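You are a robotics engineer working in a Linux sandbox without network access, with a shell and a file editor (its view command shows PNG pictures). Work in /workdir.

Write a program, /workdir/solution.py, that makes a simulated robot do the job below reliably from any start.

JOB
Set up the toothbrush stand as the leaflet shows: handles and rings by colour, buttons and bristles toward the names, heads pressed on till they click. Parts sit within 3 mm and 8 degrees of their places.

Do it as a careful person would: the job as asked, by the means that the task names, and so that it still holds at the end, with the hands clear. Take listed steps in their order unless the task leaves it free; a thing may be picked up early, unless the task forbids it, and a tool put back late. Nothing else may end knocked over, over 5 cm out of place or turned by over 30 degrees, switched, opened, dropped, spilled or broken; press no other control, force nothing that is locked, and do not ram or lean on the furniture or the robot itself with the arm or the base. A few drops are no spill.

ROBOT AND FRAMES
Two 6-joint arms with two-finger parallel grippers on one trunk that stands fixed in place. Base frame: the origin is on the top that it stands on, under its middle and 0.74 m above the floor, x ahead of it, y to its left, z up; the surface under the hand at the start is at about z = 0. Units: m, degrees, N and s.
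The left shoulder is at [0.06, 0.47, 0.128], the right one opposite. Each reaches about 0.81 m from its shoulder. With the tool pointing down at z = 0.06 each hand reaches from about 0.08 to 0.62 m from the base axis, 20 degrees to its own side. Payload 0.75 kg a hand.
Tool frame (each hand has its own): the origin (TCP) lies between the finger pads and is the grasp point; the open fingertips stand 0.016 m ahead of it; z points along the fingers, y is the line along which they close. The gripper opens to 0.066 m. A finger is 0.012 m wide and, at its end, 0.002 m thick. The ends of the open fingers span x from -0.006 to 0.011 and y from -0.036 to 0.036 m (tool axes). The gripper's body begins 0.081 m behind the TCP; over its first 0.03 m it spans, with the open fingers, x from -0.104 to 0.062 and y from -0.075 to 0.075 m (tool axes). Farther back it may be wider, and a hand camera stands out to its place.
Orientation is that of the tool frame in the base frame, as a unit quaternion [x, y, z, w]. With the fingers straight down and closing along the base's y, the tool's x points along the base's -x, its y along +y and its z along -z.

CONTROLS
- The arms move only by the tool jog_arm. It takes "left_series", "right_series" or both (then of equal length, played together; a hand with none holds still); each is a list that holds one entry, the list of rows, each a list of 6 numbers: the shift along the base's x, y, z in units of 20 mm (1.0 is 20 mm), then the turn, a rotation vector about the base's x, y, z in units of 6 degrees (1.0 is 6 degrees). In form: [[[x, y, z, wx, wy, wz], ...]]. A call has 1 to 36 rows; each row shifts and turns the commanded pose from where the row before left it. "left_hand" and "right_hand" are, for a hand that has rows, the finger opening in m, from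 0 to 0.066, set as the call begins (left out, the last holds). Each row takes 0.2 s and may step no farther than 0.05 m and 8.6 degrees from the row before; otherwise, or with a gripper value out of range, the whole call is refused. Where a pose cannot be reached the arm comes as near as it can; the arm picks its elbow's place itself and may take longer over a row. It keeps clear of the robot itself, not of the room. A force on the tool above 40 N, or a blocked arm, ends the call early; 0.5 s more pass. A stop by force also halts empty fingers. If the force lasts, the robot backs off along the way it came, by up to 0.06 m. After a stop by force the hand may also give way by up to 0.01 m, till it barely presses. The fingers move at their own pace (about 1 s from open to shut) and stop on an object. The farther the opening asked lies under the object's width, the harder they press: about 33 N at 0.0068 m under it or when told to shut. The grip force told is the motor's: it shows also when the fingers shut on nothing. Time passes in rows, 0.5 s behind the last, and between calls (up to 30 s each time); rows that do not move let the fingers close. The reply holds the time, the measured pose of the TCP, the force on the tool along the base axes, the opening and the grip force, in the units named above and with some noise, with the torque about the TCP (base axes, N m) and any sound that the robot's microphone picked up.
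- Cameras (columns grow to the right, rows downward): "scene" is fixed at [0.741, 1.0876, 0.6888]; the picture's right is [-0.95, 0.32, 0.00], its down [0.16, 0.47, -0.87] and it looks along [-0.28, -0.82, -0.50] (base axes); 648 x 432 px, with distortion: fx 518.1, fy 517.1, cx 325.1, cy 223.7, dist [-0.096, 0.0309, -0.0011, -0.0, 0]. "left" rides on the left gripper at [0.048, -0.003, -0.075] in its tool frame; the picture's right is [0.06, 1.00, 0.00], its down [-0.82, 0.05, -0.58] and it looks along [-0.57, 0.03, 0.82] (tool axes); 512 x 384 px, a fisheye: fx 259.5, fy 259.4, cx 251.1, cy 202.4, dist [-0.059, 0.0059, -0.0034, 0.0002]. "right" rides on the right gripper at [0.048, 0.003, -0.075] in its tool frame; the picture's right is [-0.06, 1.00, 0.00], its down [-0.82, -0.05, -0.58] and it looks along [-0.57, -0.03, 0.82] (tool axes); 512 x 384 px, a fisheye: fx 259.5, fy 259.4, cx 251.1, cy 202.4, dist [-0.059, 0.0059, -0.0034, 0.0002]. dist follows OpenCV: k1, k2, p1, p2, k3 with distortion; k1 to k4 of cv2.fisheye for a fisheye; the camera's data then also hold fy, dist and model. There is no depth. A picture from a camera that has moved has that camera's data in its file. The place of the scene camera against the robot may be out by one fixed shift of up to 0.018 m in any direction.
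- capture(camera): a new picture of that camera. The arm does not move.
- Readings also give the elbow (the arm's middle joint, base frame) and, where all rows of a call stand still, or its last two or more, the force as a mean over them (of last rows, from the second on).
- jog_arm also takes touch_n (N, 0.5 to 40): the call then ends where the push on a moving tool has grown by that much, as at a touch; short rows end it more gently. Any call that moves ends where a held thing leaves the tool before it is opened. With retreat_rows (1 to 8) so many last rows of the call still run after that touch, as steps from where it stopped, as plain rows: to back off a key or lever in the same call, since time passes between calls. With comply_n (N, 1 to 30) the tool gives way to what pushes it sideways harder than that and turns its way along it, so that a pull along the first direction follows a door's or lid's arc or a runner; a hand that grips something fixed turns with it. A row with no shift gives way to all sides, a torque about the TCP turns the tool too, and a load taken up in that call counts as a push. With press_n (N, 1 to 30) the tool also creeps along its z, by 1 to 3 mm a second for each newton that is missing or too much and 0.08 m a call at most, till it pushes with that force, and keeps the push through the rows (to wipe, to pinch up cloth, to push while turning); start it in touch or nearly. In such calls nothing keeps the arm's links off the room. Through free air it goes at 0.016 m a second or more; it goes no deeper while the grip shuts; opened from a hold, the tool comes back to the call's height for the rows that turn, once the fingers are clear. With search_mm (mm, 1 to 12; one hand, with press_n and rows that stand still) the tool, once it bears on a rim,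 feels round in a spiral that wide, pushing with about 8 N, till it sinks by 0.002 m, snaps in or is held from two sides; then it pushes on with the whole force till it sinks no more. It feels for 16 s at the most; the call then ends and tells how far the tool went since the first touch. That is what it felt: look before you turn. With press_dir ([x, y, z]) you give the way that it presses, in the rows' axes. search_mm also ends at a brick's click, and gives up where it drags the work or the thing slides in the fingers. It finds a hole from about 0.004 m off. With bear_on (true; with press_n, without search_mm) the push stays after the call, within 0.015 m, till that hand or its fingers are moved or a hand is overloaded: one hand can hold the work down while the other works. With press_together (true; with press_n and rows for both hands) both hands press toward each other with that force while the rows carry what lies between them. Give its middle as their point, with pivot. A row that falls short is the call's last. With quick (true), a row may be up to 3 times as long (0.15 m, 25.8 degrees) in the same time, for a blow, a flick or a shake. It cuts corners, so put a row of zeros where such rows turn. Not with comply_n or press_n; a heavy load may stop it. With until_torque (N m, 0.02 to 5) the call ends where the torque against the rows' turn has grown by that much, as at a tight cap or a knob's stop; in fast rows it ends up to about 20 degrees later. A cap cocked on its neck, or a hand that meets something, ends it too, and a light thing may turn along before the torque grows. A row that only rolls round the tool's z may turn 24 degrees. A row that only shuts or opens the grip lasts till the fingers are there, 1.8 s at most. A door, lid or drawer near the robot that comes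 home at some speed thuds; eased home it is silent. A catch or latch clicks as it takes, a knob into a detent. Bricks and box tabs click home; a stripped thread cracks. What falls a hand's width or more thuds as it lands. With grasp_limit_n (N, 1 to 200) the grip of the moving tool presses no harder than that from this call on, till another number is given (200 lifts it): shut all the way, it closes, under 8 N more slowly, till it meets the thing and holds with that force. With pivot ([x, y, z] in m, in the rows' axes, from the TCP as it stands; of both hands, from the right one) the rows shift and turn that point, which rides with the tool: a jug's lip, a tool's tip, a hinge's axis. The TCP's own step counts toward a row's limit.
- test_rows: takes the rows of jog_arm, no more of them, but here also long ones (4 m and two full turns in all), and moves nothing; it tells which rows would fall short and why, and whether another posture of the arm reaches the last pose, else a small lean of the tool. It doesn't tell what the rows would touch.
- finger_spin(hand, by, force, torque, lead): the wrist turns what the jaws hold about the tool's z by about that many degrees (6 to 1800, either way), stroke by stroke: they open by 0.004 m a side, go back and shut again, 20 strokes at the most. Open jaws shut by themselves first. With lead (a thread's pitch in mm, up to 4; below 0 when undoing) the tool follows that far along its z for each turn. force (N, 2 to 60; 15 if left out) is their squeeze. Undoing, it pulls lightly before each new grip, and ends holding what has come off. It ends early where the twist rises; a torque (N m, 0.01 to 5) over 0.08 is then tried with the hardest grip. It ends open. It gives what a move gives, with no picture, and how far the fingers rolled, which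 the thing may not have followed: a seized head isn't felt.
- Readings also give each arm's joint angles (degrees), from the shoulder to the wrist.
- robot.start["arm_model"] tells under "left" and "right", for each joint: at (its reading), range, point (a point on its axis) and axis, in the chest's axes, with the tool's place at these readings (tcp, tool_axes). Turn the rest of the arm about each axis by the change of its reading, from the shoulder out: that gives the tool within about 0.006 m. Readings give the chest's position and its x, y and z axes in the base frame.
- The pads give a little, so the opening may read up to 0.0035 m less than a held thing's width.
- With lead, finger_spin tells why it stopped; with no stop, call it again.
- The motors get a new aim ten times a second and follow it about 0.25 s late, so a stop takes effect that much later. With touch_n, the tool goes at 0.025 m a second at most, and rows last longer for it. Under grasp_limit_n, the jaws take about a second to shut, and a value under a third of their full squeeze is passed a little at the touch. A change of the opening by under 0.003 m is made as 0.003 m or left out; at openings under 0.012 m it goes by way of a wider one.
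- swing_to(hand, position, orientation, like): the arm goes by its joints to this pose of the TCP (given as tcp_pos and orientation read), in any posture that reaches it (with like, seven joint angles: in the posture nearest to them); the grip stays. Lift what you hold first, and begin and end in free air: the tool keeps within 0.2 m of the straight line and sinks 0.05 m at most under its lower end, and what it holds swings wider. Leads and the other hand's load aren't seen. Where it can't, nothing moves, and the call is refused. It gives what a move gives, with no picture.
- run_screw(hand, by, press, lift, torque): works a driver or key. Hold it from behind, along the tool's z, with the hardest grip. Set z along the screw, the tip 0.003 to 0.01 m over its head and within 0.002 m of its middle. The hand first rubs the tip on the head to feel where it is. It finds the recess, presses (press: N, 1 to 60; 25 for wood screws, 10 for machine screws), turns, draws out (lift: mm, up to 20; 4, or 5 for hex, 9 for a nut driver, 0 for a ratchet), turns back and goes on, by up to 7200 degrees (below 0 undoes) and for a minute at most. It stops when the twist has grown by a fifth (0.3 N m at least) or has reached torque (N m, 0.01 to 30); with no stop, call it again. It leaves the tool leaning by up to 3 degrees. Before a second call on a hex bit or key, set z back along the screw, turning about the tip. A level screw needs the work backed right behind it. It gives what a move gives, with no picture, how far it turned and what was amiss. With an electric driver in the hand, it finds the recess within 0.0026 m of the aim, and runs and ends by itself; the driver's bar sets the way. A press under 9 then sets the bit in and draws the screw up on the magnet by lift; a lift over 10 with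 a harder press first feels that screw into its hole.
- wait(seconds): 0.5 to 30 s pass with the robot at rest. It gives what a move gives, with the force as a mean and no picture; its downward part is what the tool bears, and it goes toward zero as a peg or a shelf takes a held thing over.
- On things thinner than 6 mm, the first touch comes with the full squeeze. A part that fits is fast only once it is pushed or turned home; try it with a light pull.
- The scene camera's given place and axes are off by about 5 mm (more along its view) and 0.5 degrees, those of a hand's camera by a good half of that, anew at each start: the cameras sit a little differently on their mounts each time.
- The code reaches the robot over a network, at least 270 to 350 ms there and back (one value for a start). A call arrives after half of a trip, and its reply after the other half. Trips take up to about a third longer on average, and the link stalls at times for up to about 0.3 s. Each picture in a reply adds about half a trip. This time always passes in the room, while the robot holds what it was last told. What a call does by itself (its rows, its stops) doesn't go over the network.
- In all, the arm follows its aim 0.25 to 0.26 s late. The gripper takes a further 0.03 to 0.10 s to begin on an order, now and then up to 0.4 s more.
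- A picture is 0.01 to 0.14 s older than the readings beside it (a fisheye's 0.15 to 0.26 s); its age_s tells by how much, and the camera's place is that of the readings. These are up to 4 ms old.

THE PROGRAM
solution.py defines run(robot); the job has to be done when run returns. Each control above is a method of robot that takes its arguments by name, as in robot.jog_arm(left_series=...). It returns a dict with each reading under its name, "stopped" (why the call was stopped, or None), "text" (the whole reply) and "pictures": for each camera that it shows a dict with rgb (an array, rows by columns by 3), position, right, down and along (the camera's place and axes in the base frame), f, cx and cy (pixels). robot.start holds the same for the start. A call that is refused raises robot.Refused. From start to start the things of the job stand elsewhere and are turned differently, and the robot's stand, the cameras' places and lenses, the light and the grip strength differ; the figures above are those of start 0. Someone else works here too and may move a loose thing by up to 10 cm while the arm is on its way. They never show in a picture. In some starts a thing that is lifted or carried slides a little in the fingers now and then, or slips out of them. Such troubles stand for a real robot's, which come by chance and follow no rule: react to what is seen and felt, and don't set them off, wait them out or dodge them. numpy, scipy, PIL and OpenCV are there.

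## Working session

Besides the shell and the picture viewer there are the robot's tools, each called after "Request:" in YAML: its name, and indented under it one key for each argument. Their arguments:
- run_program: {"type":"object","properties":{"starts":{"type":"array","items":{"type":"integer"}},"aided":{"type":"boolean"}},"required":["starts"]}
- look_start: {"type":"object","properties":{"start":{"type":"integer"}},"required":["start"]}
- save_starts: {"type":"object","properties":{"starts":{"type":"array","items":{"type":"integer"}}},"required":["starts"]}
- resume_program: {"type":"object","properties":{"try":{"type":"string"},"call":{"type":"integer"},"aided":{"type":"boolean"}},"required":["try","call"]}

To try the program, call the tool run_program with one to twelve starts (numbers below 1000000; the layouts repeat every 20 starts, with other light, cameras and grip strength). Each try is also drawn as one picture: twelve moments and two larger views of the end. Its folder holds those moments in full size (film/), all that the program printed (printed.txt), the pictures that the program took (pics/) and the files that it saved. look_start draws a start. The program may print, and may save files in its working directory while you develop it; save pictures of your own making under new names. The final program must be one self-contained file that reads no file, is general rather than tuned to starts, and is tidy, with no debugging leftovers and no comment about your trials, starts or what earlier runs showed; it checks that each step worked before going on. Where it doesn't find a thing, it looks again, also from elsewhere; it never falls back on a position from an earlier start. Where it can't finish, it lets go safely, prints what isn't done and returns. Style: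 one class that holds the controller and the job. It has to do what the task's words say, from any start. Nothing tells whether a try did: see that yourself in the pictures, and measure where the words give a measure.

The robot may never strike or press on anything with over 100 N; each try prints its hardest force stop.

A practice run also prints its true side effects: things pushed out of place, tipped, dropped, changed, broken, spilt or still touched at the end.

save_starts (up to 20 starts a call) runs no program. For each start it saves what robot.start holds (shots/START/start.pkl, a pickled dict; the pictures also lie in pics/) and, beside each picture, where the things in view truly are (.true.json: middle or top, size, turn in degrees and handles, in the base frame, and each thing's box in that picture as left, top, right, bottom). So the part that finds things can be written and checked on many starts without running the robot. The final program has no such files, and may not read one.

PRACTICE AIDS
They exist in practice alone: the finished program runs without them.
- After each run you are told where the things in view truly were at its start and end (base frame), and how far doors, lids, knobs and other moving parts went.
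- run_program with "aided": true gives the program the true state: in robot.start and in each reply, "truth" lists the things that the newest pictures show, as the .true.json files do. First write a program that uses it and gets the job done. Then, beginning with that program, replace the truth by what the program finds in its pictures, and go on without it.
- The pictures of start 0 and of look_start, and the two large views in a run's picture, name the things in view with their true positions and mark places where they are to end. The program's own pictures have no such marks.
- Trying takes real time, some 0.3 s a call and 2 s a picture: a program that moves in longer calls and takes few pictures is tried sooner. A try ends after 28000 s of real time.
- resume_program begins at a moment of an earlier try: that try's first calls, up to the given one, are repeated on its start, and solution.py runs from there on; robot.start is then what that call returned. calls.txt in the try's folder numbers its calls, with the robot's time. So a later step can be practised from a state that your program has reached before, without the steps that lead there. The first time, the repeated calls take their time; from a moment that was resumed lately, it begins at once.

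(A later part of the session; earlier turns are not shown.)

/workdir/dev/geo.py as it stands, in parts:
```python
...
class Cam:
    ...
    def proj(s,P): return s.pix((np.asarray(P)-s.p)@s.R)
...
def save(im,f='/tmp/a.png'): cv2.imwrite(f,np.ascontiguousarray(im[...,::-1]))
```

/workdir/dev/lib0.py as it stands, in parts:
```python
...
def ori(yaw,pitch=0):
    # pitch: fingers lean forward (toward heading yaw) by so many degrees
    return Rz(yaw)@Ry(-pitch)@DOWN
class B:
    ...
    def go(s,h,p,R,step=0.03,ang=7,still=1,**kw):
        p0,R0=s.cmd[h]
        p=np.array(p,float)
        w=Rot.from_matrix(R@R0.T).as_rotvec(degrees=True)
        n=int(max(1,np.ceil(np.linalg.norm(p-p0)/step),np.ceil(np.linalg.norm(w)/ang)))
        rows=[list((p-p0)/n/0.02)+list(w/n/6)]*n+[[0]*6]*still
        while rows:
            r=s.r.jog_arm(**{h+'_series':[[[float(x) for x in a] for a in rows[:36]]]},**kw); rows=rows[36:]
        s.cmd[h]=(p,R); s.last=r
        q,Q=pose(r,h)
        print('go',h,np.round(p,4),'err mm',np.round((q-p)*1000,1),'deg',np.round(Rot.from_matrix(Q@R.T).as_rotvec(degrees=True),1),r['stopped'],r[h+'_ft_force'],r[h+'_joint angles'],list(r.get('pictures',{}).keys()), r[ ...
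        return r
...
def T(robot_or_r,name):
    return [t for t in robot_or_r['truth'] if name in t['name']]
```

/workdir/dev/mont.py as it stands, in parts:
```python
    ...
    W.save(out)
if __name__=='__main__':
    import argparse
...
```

View /tmp/a.png

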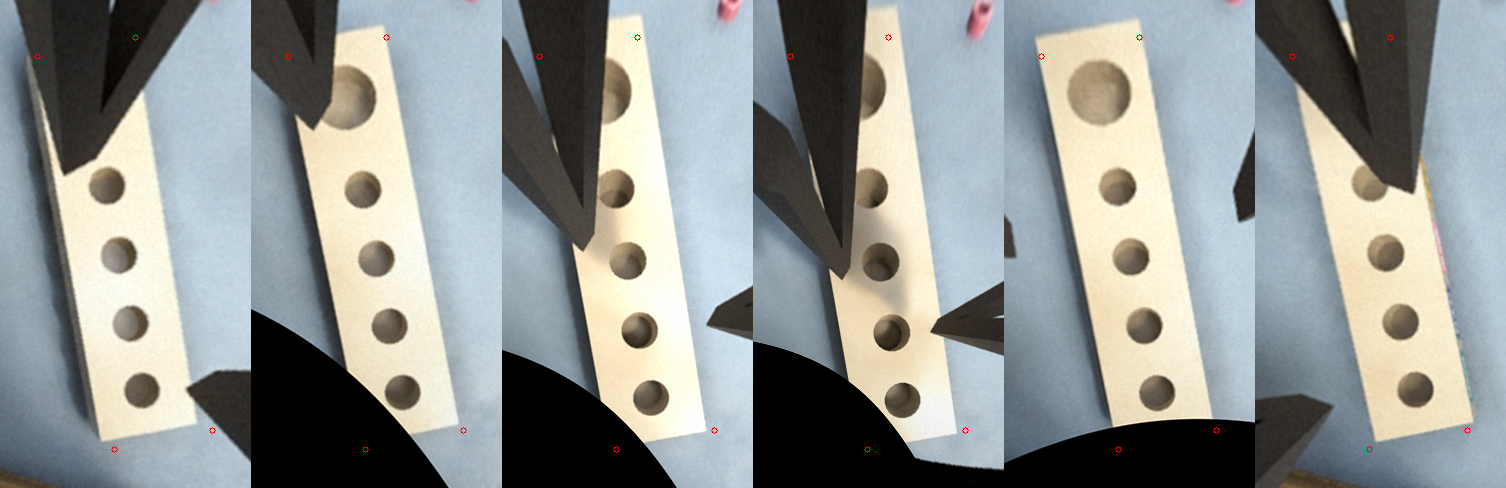

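```bash
cd /workdir; cat >> dev/geo.py <<'E'
SIGN={'left':np.array([-1,1,1,-1,1,-1.]),'right':np.ones(6)}
SH={'left':np.array([0.06,0.47,0.128]),'right':np.array([0.06,-0.47,0.128])}
def rz(a): c,s=np.cos(a),np.sin(a); return np.array([[c,-s,0],[s,c,0],[0,0,1.]])
def ry(a): c,s=np.cos(a),np.sin(a); return np.array([[c,0,s],[0,1.,0],[-s,0,c]])
def rv(w): return cv2.Rodrigues(np.asarray(w,float))[0]
def lg(R): return Rot.from_matrix(R).as_rotvec()
def joints(r,h): return np.radians(np.array(r[h+'_joint angles'])[[0,1,3,4,5,6]])*SIGN[h]
def fk(h,q,full=False):
    R1=rz(q[0]);R2=R1@ry(q[1]);e=SH[h]+R2@[0.05955,0,0.3];R3=R2@ry(q[2]);w=e+R3[:,2]*0.3
    R4=R3@rz(q[3]);R5=R4@ry(q[4]);R=R5@rz(q[5]);p=w+R[:,2]*0.1998
    if full: return p,R,np.array([SH[h],SH[h],e,w,w,w]),np.array([[0,0,1],R1[:,1],R1[:,1],R3[:,2],R4[:,1],R[:,2]])
    return p,R
def jac(h,q):
    p,R,O,A=fk(h,q,True); return np.vstack([np.cross(A,p-O).T,A.T])
def ikn(h,q,p,R):
    q=q.copy()
    for _ in range(8):
        a,A=fk(h,q); q+=np.linalg.solve(jac(h,q),np.r_[p-a,lg(R@A.T)])
    return q
def edges(img,uv,n,reach,pol=None):
    t=np.arange(-reach-1.5,reach+1.51,0.5)
    tg=np.stack([-n[:,1],n[:,0]],1)
    prof=0
    for k in(-1,0,1):
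        P=(uv[:,None]+t[None,:,None]*n[:,None]+k*tg[:,None]).astype(np.float32)
        prof=prof+cv2.remap(img,P[...,0],P[...,1],cv2.INTER_LINEAR,borderMode=cv2.BORDER_REPLICATE)/3
    g=ndi.gaussian_filter1d(prof,1.3,axis=1,order=1,mode='nearest')*2
    m=np.linalg.norm(g,axis=2)
    if pol is not None:
        m=np.where((g.sum(2)*pol[:,None]<0),0,m)
    w=m*np.exp(-.5*(t/(reach*0.9))**2)
    pk=np.zeros_like(m,bool); pk[:,2:-2]=(m[:,2:-2]>=m[:,1:-3])&(m[:,2:-2]>m[:,3:-1])
    i=np.clip(np.argmax(w*pk,1),1,len(t)-2);k=np.arange(len(uv))
    a,b,c=m[k,i-1],m[k,i],m[k,i+1]
    return t[i]+0.25*(a-c)/np.minimum(a-2*b+c,-1e-6),b*pk[k,i]
E
cat > dev/standfit.py <<'E'
from geo import *
G0=np.array([-0.125,-0.07,-0.015,0.04,0.115,0.0146,0.025])
def model(G):
    P=[];Tn=[];pol=[]
    for i in range(5):
        n=36 if i<4 else 48
        a=np.arange(n)*2*np.pi/n;r=G[5+(i==4)]
        P.append(np.c_[G[i]+r*np.cos(a),r*np.sin(a),0*a]);Tn.append(np.c_[np.cos(a),np.sin(a),0*a]);pol+=[1]*n
    for s in(-1,1):
        x=np.linspace(-.155,.155,50);P.append(np.c_[x,0*x+s*.04,0*x]);Tn.append(np.c_[0*x,0*x+s,0*x]);pol+=[-1]*50
        y=np.linspace(-.035,.035,14);P.append(np.c_[0*y+s*.16,y,0*y]);Tn.append(np.c_[0*y+s,0*y,0*y]);pol+=[-1]*14
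    P=np.vstack(P);Tn=np.vstack(Tn)
    return P,np.cross([0,0,1],Tn),Tn,np.array(pol)
def blocked(rgb):
    g=cv2.GaussianBlur(rgb,(0,0),1).astype(np.float32)
    dark=(g.max(2)<75)&((g.max(2)-g.min(2))<14)
    dark=cv2.morphologyEx(dark.astype(np.uint8),cv2.MORPH_OPEN,np.ones((3,3)))
    n,l=cv2.connectedComponents(dark); keep=np.unique(np.r_[l[0],l[-1],l[:,0],l[:,-1]]);keep=keep[keep>0]
    return cv2.dilate(np.isin(l,keep).astype(np.uint8),np.ones((9,9)))>0
def coarse(cam,c,yaw):
    res=0.0015;best=(-9,)
    g=np.log(cam.rgb.astype(np.float32)[...,0]+10);bl=blocked(cam.rgb)
    X,Y=np.meshgrid(np.arange(-.19,.19,res),np.arange(-.07,.07,res))
    for sc in(0.93,1,1.07):
      tx,ty=np.meshgrid(np.arange(-.15,.15,res),np.arange(-.03,.03,res))
      tm=np.zeros_like(tx,np.float32)
      for i in range(5):
        r=G0[5+(i==4)]*sc;d=np.hypot(tx-G0[i]*sc,ty)
        tm+=(d<r)*(d>r-.005)*-1./(r-.0025)+(d>r)*(d<r+.005)*1./(r+.0025)
      for da in np.arange(-8,8.1,1):
        R=rz(yaw+np.radians(da));uv=cam.proj(np.stack([X,Y,0*X],-1)@R.T+c).astype(np.float32)
        v=cv2.remap(g,uv[...,0],uv[...,1],1);ok=cv2.remap((~bl).astype(np.float32),uv[...,0],uv[...,1],1)>.5
        v=np.where(ok,v,np.median(v[ok]) if ok.any() else 0).astype(np.float32)
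        s=cv2.matchTemplate(v,tm,cv2.TM_CCORR);j,i=np.unravel_index(s.argmax(),s.shape)
        if s[j,i]>best[0]: best=(s[j,i],c+R@[-.04+i*res,-.04+j*res,0],R,sc)
    _,p,R,sc=best
    return cam.p+(p-cam.p)/sc,R
def fit(cam,c,yaw,G=G0,draw=None):
    p,R=coarse(cam,c,yaw)
    img=cam.rgb.astype(np.float32);bl=blocked(cam.rgb)
    P,Tg,Nn,pol=model(G)
    for reach in(8,6,4,3,2,2):
        uv=cam.proj(P@R.T+p);t=cam.proj((P+Tg*1e-4)@R.T+p)-uv;o=cam.proj((P+Nn*1e-4)@R.T+p)-uv
        n=np.c_[t[:,1],-t[:,0]];n/=np.linalg.norm(n,axis=1)[:,None];n*=np.sign((n*o).sum(1))[:,None]
        ok=(uv[:,0]>3)&(uv[:,0]<508)&(uv[:,1]>3)&(uv[:,1]<380)
        ok[ok]=~bl[uv[ok,1].astype(int),uv[ok,0].astype(int)]
        d,m=edges(img,uv,n,reach,pol);ok&=m>4
        obs=(uv+d[:,None]*n)[ok];nn=n[ok]
        if ok.sum()<40: return None
        f=lambda x:((cam.proj(P[ok]@(rv(x[3:])@R).T+p+x[:3])-obs)*nn).sum(1)
        s=least_squares(f,np.zeros(6),loss='cauchy',f_scale=reach/6,x_scale=[.001]*3+[.01]*3)
        p=p+s.x[:3];R=rv(s.x[3:])@R
    e=f(s.x)*0+s.fun
    if draw is not None:
        for u,a in zip(obs,e): cv2.circle(draw,tuple(np.round(u).astype(int)),1,(0,255,0) if abs(a)<.7 else(255,0,0),-1)
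    C=np.linalg.inv(s.jac.T@s.jac)*0.3**2
    return dict(p=p,R=R,ok=ok,obs=obs,n=nn,med=np.median(abs(e)),inl=(abs(e)<.7).mean(),C=C)
if __name__=='__main__':
    L=pickle.load(open('runs/003_start13/log.pkl','rb'));F=[];ims=[]
    for h,r,c in L[:8]:
        cam=Cam(c['pictures'][h]);im=cam.rgb.copy()
        f=fit(cam,np.array([.45,-.105,.03]),np.radians(101),draw=im);ims.append(im);F.append((cam,f))
        print(f['p'],np.degrees(lg(f['R']@rz(np.radians(-101)))),f['med'],f['inl'],np.sqrt(np.diag(f['C']))*[1e3,1e3,1e3,57,57,57])
    def res(x):
        P=model(x[:7])[0];o=[]
        for i,(cam,f) in enumerate(F):
            y=x[7+6*i:13+6*i];o.append(((cam.proj(P[f['ok']]@(rv(y[3:])@f['R']).T+f['p']+y[:3])-f['obs'])*f['n']).sum(1))
        return np.concatenate(o)
    s=least_squares(res,np.r_[G0,np.zeros(6*len(F))],loss='cauchy',f_scale=.3,x_scale=.001);print(s.x[:7]*1000,np.median(abs(s.fun)))
    save(np.vstack([np.hstack(ims[:3]),np.hstack(ims[3:6])]))
E
python3 dev/standfit.py; python3 - <<'E'
import json,glob
for s in range(20):
    seen=set()
    for f in glob.glob(f'/workdir/shots/{s}/pics/*.true.json'):
        for t in json.load(open(f))['things']:
            if t['tilt']!=0 and t['name'] not in seen: print(s,t); seen.add(t['name'])
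E
```

```text
[ 0.4413 -0.0999  0.0328] [ 2.4621  0.8174 -0.3834] 0.2371074075768138 1.0 [0.1053 0.1378 0.3121 0.1769 0.2317 0.0748]
[ 0.4471 -0.102   0.0295] [ 1.9473 -2.4907  0.0961] 0.20612862380522087 0.8361344537815126 [0.0631 0.0815 0.1611 0.1481 0.5042 0.0407]
[ 0.4474 -0.1053  0.0343] [ 2.5658  0.4914 -0.9539] 0.21220505451362473 0.9269406392694064 [0.05   0.0601 0.1034 0.0623 0.2128 0.0315]
[ 0.4486 -0.1072  0.0345] [ 2.476   0.7964 -1.2828] 0.1668598418603041 0.9326923076923077 [0.0413 0.042  0.0658 0.0426 0.1169 0.0261]
[ 0.4478 -0.109   0.0297] [ 0.9874 -0.0988 -2.3246] 0.2451754645041789 0.76 [0.1186 0.0464 0.2123 0.117  0.1705 0.0929]
[ 0.4486 -0.1015  0.0335] [ 1.1033  0.7162 -0.1139] 0.3164424636287694 0.9039735099337748 [0.0582 0.085  0.2033 0.1516 0.5989 0.0464]
[ 0.4534 -0.0989  0.0362] [2.4462 0.5422 0.4713] 0.21772750521273168 1.0 [0.1241 0.095  0.2547 0.1762 0.2627 0.0737]
[ 0.4531 -0.1026  0.0352] [ 2.183   0.6677 -0.5973] 0.17898322915358078 0.898936170212766 [0.0655 0.0489 0.0594 0.0338 0.089  0.0353]
[-125.0215  -70.1383  -15.1934   39.7697  111.5632   14.3707   24.3389] 0.0995611834395702
2 {'name': 'teal marker ring', 'centre': [0.12, 0.241, 0.008], 'size': [0.018, 0.018, 0.008], 'yaw': 13.0, 'tilt': 90, 'foot_top_z': [-0.003, 0.02], 'box': [408, 318, 418, 331]}
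4 {'name': 'blue marker ring', 'centre': [-0.042, 0.288, 0.008], 'size': [0.018, 0.018, 0.008], 'yaw': 81.0, 'tilt': 90, 'foot_top_z': [-0.003, 0.02], 'box': [541, 324, 553, 333]}
5 {'name': 'blue marker ring', 'centre': [0.307, 0.158, 0.009], 'size': [0.018, 0.018, 0.008], 'yaw': -131.0, 'tilt': 53, 'foot_top_z': [-0.003, 0.021], 'box': [296, 192, 304, 199]}
12 {'name': 'pink marker ring', 'centre': [0.002, -0.239, 0.004], 'size': [0.018, 0.018, 0.008], 'yaw': -175.0, 'tilt': 180, 'foot_top_z': [0.0, 0.008], 'box': [359, 330, 367, 339]}
15 {'name': 'blue marker ring', 'centre': [0.26, -0.219, 0.008], 'size': [0.018, 0.018, 0.008], 'yaw': 9.0, 'tilt': 90, 'foot_top_z': [-0.003, 0.02], 'box': [438, 212, 443, 219]}
```

View /tmp/a.png

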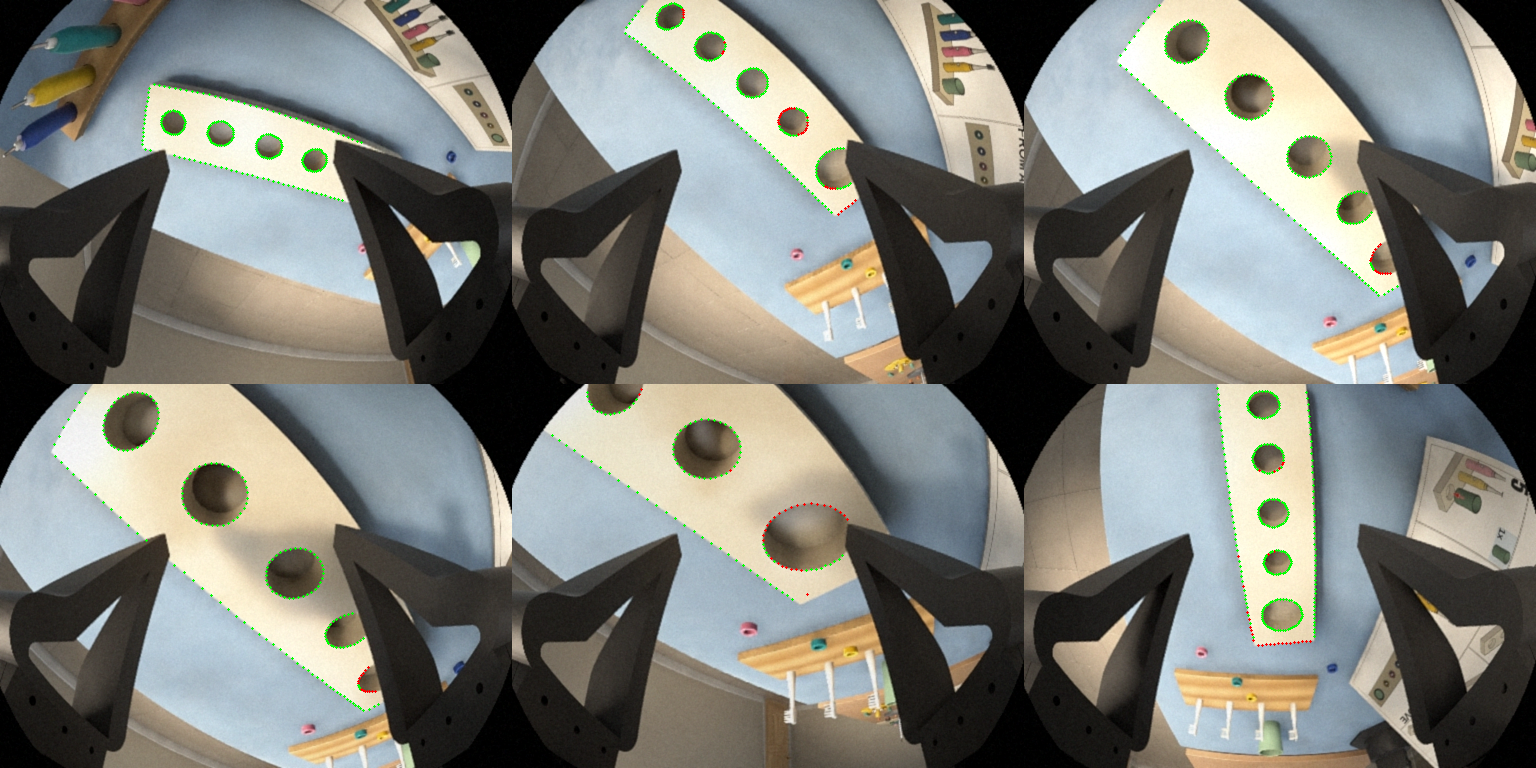

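```bash
cd /workdir; cat > /tmp/t.py <<'E'
import sys; sys.path.insert(0,'dev')
from geo import *
def box(im,cam,p,R,lo,hi,z,o,col):
    C=np.array([[x,y,zz] for x in(lo[0],hi[0]) for y in(lo[1],hi[1]) for zz in(lo[2],hi[2])])
    uv=(cam.proj(C@R.T+p)+.5-o)*z
    for i in range(8):
        for b in(1,2,4):
            if not i&b: cv2.line(im,tuple(uv[i].astype(int)),tuple(uv[i|b].astype(int)),col,1)
ims=[]
for s,h in((4,'left'),(2,'left'),(9,'left'),(5,'right'),(4,'right'),(14,'left')):
    d=pickle.load(open(f'shots/{s}/start.pkl','rb'));cam=Cam(d['pictures']['scene'])
    p,R=fk(h,joints(d,h));c=cam.proj(p-R[:,2]*.08).astype(int);o=c-85;z=3
    big=cv2.copyMakeBorder(cam.rgb,200,200,200,200,0)
    im=big[o[1]+200:o[1]+370,o[0]+200:o[0]+370];im=cv2.resize((255*(im/255.)**.55).astype(np.uint8),None,fx=z,fy=z,interpolation=cv2.INTER_CUBIC)
    box(im,cam,p,R,(-.03,-.075,-.111),(.03,.075,-.081),z,o,(255,0,0))
    box(im,cam,p,R,(-.104,-.022,-.125),(-.06,.022,-.085),z,o,(0,255,0))
    box(im,cam,p,R,(-.006,-.036,0),(.011,.036,.016),z,o,(255,255,0))
    box(im,cam,p,R,(.034,-.014,-.089),(.062,.014,-.061),z,o,(0,255,255))
    ims.append(im)
save(np.vstack([np.hstack(ims[:3]),np.hstack(ims[3:6])]))
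# post: triangulate axis points by eye later
E
python3 /tmp/t.py
```

```text
(no output)
```

View /tmp/a.png

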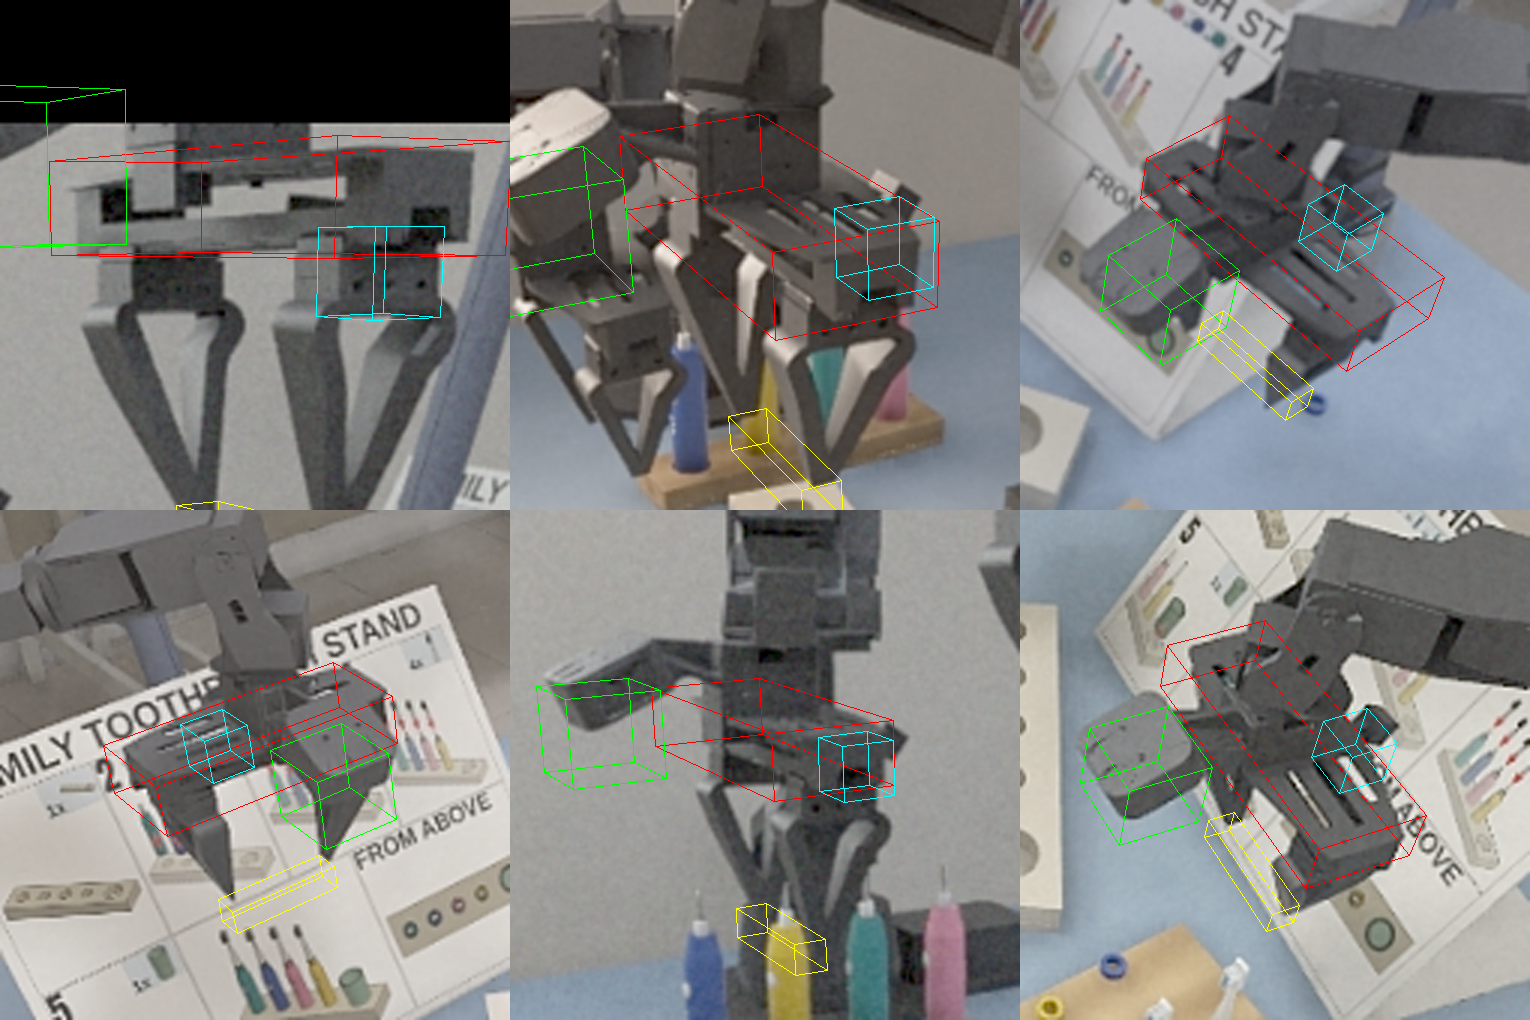

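```bash
cd /workdir; cat > /tmp/t.py <<'E'
import sys; sys.path.insert(0,'dev')
from geo import *
def line(im,cam,a,b,col):
    uv=cam.proj(np.linspace(a,b,12))*1.2
    cv2.polylines(im,[uv.astype(np.int32)],False,col,1)
def circ(im,cam,c,r,col):
    a=np.linspace(0,6.3,30);cv2.polylines(im,[(cam.proj(np.c_[r*np.cos(a),r*np.sin(a),0*a]+c)*1.2).astype(np.int32)],False,col,1)
ims=[]
for s in(0,8,16,12):
    d=pickle.load(open(f'shots/{s}/start.pkl','rb'));cam=Cam(d['pictures']['scene'])
    im=cv2.resize((255*(cam.rgb/255.)**.6).astype(np.uint8),None,fx=1.2,fy=1.2)
    line(im,cam,[0,0,.07],[-.15,0,.5],(255,0,0));circ(im,cam,[0,0,0],.04,(255,0,0));circ(im,cam,[0,0,.03],.04,(255,0,0))
    for z in(.2,.3,.4,.5,.6): circ(im,cam,[-.15*(z-.07)/.43,0,z],.02,(255,0,0))
    for y in(-.47,.47):
        circ(im,cam,[.06,y,0],.1,(0,255,0));circ(im,cam,[.06,y,.08],.06,(0,255,0));circ(im,cam,[.06,y,.15],.05,(0,255,0))
    t=[t for t in json.load(open(f'shots/{s}/pics/000_scene.true.json'))['things'] if t['name']=='leaflet'][0]
    R=rz(np.radians(t['yaw']));c=np.array(t['centre'])*[1,1,0]
    for Q in([[-.21,-.0965,0],[.21,-.0965,0],[.21,.045,.265],[-.21,.045,.265]],[[-.21,-.0965,0],[.21,-.0965,0],[.21,.0965,0],[-.21,.0965,0]]):
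        Q=np.array(Q)@R.T+c
        for i in range(4): line(im,cam,Q[i],Q[i-1],(255,255,0))
    ims.append(im)
save(np.vstack([np.hstack(ims[:2]),np.hstack(ims[2:])]))
E
python3 /tmp/t.py
```

```text
(no output)
```

View /tmp/a.png

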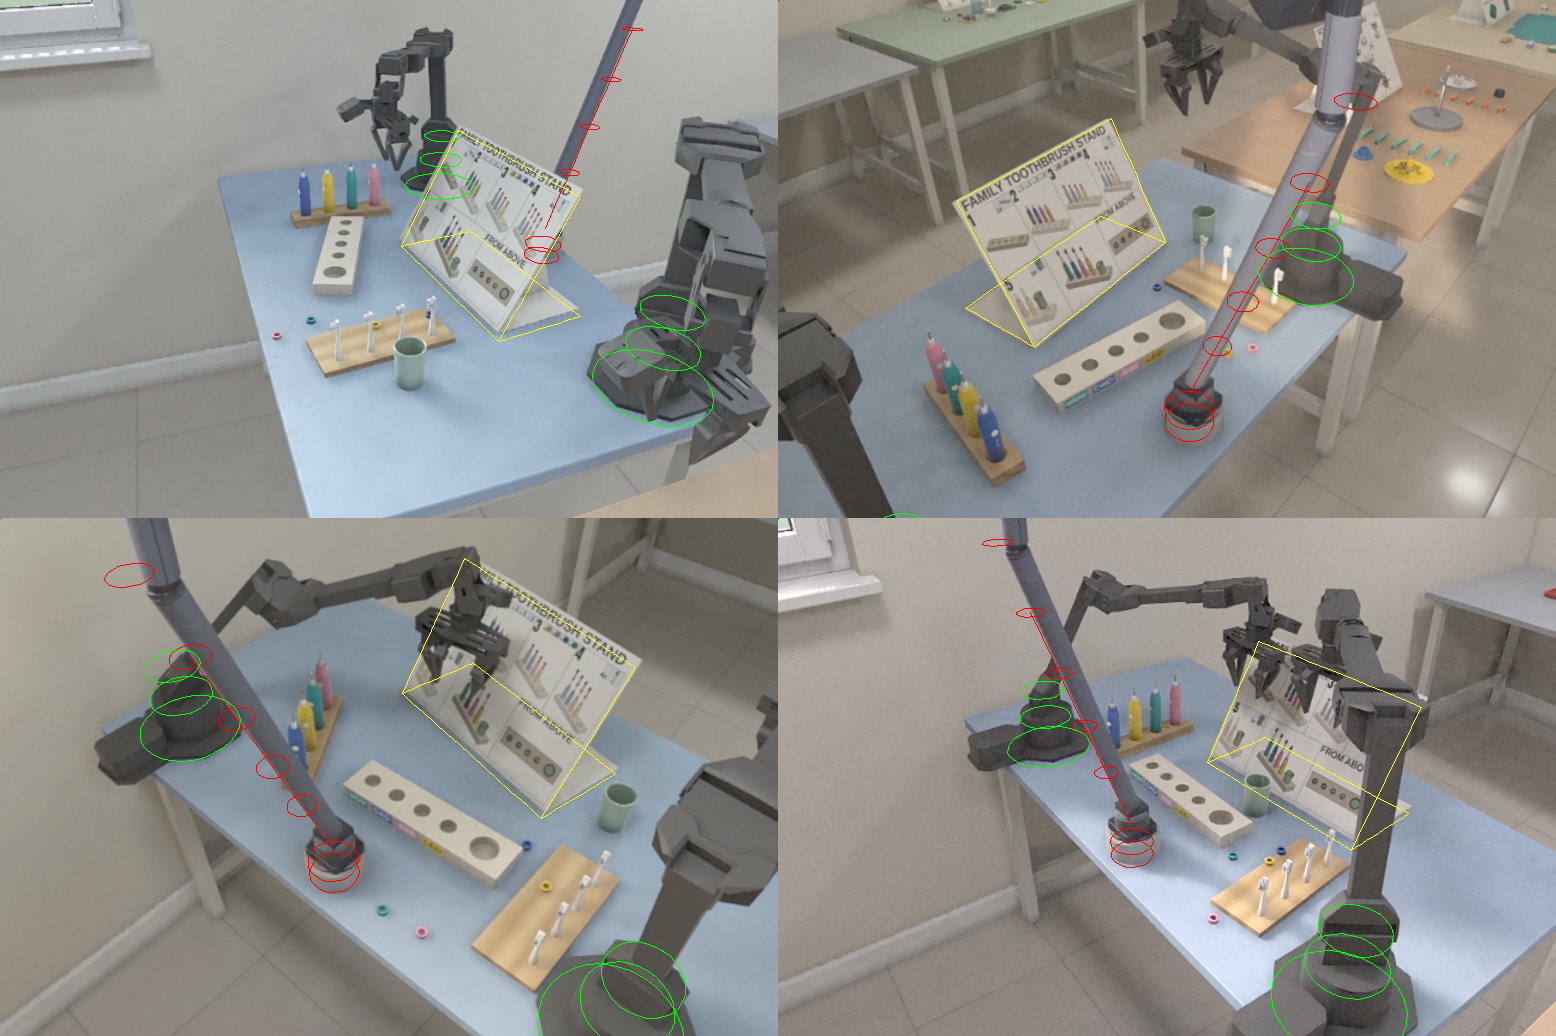

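```bash
cd /workdir; cat > /tmp/t.py <<'E'
import sys; sys.path.insert(0,'dev')
from geo import *
L=pickle.load(open('runs/003_start13/log.pkl','rb'))
ims=[]
for i in(8,18):
    h,r,c=L[i];cam=Cam(c['pictures'][h]);p=np.array(r[h+'_tcp_pos']);R=Rot.from_quat(r[h+'_orientation']).as_matrix()
    row=[]
    for s in(-1,1):
        X,Z=np.meshgrid(np.arange(-.03,.03,.00018),np.arange(-.07,.025,.00018))
        uv=cam.proj(np.stack([X,0*X+s*.033,Z],-1)@R.T+p).astype(np.float32)
        im=cv2.remap((255*(cam.rgb/255.)**.5).astype(np.uint8),uv[...,0],uv[...,1],cv2.INTER_CUBIC)
        for x in np.arange(-.03,.03,.01): cv2.line(im,(int((x+.03)/.00018),0),(int((x+.03)/.00018),600),(255,0,0) if abs(x)<1e-6 else(0,255,0),1)
        for z in np.arange(-.07,.025,.01): cv2.line(im,(0,int((z+.07)/.00018)),(400,int((z+.07)/.00018)),(255,0,0) if abs(z)<1e-6 else(0,255,0),1)
        ims.append(im)
top=np.hstack(ims)
row=[]
for i in(8,18):
    h,r,c=L[i];im=c['pictures'][h]['rgb']
    for x in(125,315): row.append(cv2.resize((255*(im[130:210,x:x+67]/255.)**.5).astype(np.uint8),(334,400),interpolation=cv2.INTER_CUBIC))
save(np.vstack([top,np.hstack(row)[:,:top.shape[1]]]))
E
python3 /tmp/t.py
```

```text
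(no output)
```

View /tmp/a.png

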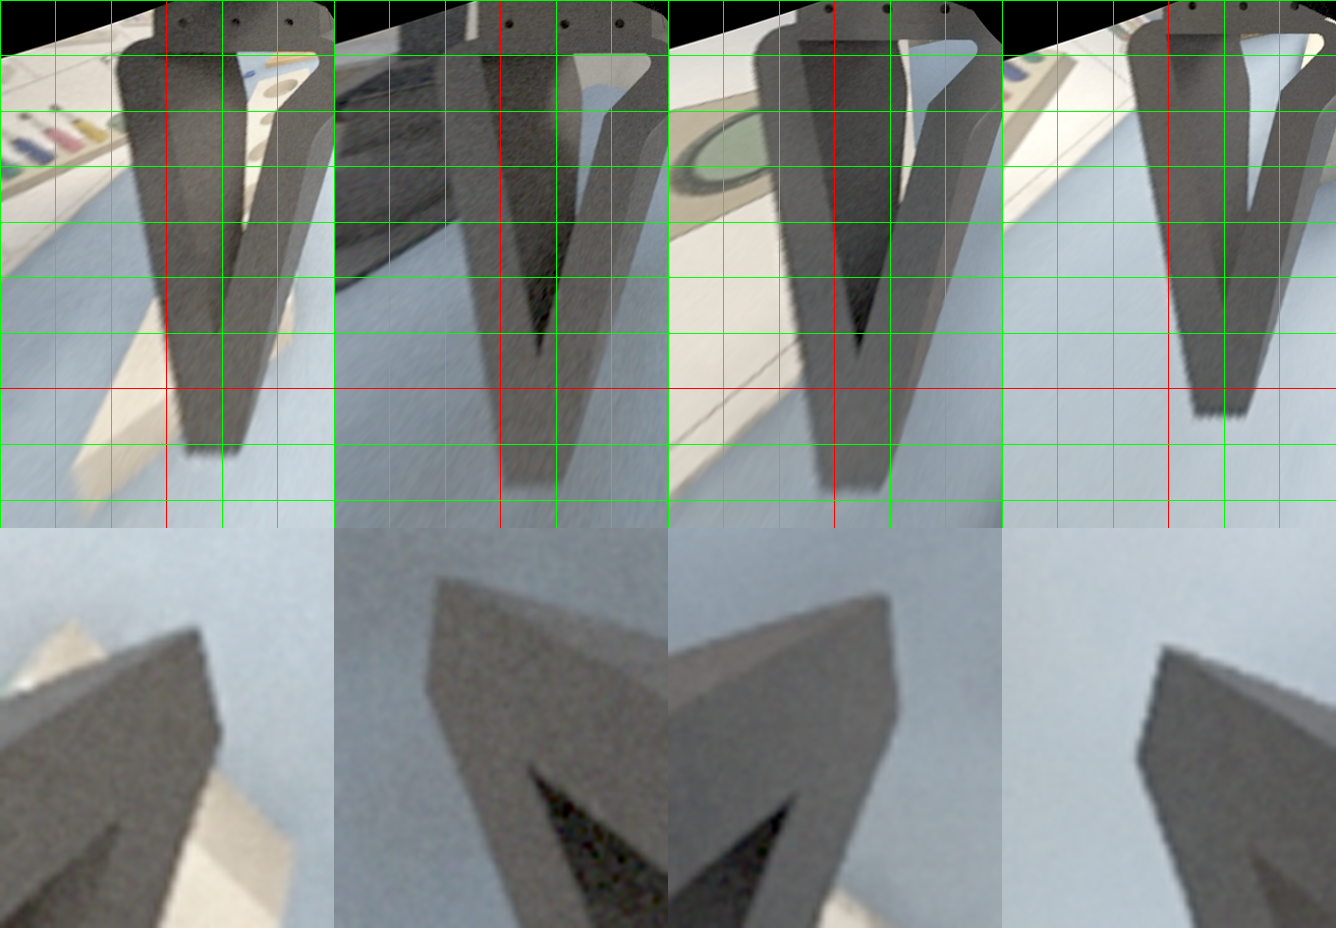

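```bash
cd /workdir; cat >> dev/geo.py <<'E'
LIM=np.radians([[-175,175],[-104,70],[2,178],[-175,175],[-105,126],[-175,175]])
def ik(h,p,R,flip=1):
    w=p-0.1998*R[:,2]-SH[h];r=np.hypot(w[0],w[1]);d=np.hypot(r,w[2]);L1=np.hypot(.05955,.3);b=np.arctan2(.05955,.3)
    if d>L1+.3-1e-4: return None
    q1=np.arctan2(w[1],w[0]);q2=np.arctan2(r,w[2])-np.arccos((L1*L1+d*d-.09)/(2*L1*d))-b
    q3=b+np.pi-np.arccos((L1*L1+.09-d*d)/(2*L1*.3));M=(rz(q1)@ry(q2+q3)).T@R
    return np.array([q1,q2,q3,np.arctan2(flip*M[1,2],flip*M[0,2]),flip*np.arccos(np.clip(M[2,2],-1,1)),np.arctan2(flip*M[2,1],-flip*M[2,0])])
E
cat dev/geo.py dev/lib0.py > solution.py; cat >> solution.py <<'E'
def run(robot):
    b=B(robot); S=robot.start; log=[]; rng=np.random.default_rng(1)
    st=T(S,'stand')[0]; c=np.array(st['centre']); A=c[0]>0.3
    def rec(h,tag,pic=True):
        r=robot.capture(camera=h) if pic else None
        log.append(dict(h=h,tag=tag,r=dict(b.last),c=r,cmd=b.cmd[h]))
    def jgo(h,q,**kw):
        q0=joints(b.last,h); n=int(np.ceil(np.abs(q-q0).max()/np.radians(4)))+1
        rows=[];p0,R0=b.cmd[h]
        for t in np.linspace(0,1,n+1)[1:]:
            p,R=fk(h,q0+(q-q0)*t)
            k=int(max(1,np.ceil(np.linalg.norm(p-p0)/.045),np.ceil(np.degrees(np.linalg.norm(lg(R@R0.T)))/8)))
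            rows+=[[float(x) for x in np.r_[(p-p0)/.02,np.degrees(lg(R@R0.T))/6]/k]]*k;p0,R0=p,R
        rows+=[[0]*6]*2
        while rows: r=robot.jog_arm(**{h+'_series':[rows[:36]]},**kw);rows=rows[36:]
        b.cmd[h]=(p0,R0);b.last=r
        if r['stopped']: print(r['text'])
    def park(h):
        s=1 if h=='left' else -1
        p,R=b.cmd[h]; b.go(h,[p[0],p[1],0.33],R); jgo(h,np.radians([0,-25,90,0,90,0]))
    park('left');park('right')
    for h in('right','left'):
        for w in(0.066,0.04,0.02,0.0,0.066):
            b.go(h,*b.cmd[h],still=5,**{h+'_hand':w}); rec(h,'open')
        n=0
        while n<30:
            p=c+[rng.uniform(-.05,.07) if A else rng.uniform(0.0,.09),rng.uniform(-.15,.15),rng.uniform(.06,.24)]
            az=np.degrees(np.arctan2(*(p-SH[h])[1::-1]))
            R=ori(az+rng.uniform(-40,40),rng.uniform(-15,50))
            if n%3==0: R=ori(az+rng.uniform(-150,150),rng.uniform(-10,10))
            q=ik(h,p,R)
            if q is None or (q<LIM[:,0]+.1).any() or (q>LIM[:,1]-.1).any() or q[2]<.5 or q[4]<.3: continue
            cp=p+R@[.048,0,-.075];d=R@[-.4,0,.92];hit=cp+d*(0.03-cp[2])/d[2]
            if d[2]>-.3 or np.linalg.norm((hit-c)[:2])>.11: continue
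            P=np.array([[x,y,z] for x in(-.105,.065) for y in(-.075,.075) for z in(-.08,-.2)])@R.T+p
            if P[:,2].min()<.07: continue
            if A and ((P[:,0]<.33-.5*P[:,2])&(P[:,2]<.3)).any(): continue
            if not A and (((P[:,0]>.33+.5*P[:,2])&(P[:,2]<.3))|(P[:,0]<.05)).any(): continue
            if ((abs(P[:,1])>.16)&(P[:,2]<.19)).any(): continue
            if n==0: 
                qq=ik(h,np.array([(p[0]+SH[h][0])/2+.1,(p[1]+SH[h][1])/2,.33]),ori(az,20)); jgo(h,qq)
            jgo(h,q); rec(h,'pose'); n+=1
            if n in(10,20):
                for ax in range(3):
                    for sg in(1,-1):
                        for k in range(6):
                            pp,RR=b.cmd[h];b.go(h,pp+sg*np.eye(3)[ax]*(.002 if ax<2 else .004),RR,still=2);rec(h,'step',k in(2,5))
        p,R=b.cmd[h]
        jgo(h,ik(h,np.array([(p[0]+SH[h][0])/2+.1,(p[1]+SH[h][1])/2,.33]),ori(az,20)));park(h)
    pickle.dump(dict(log=log,start=S),open('log.pkl','wb'))
E
```

```text
(no output)
```

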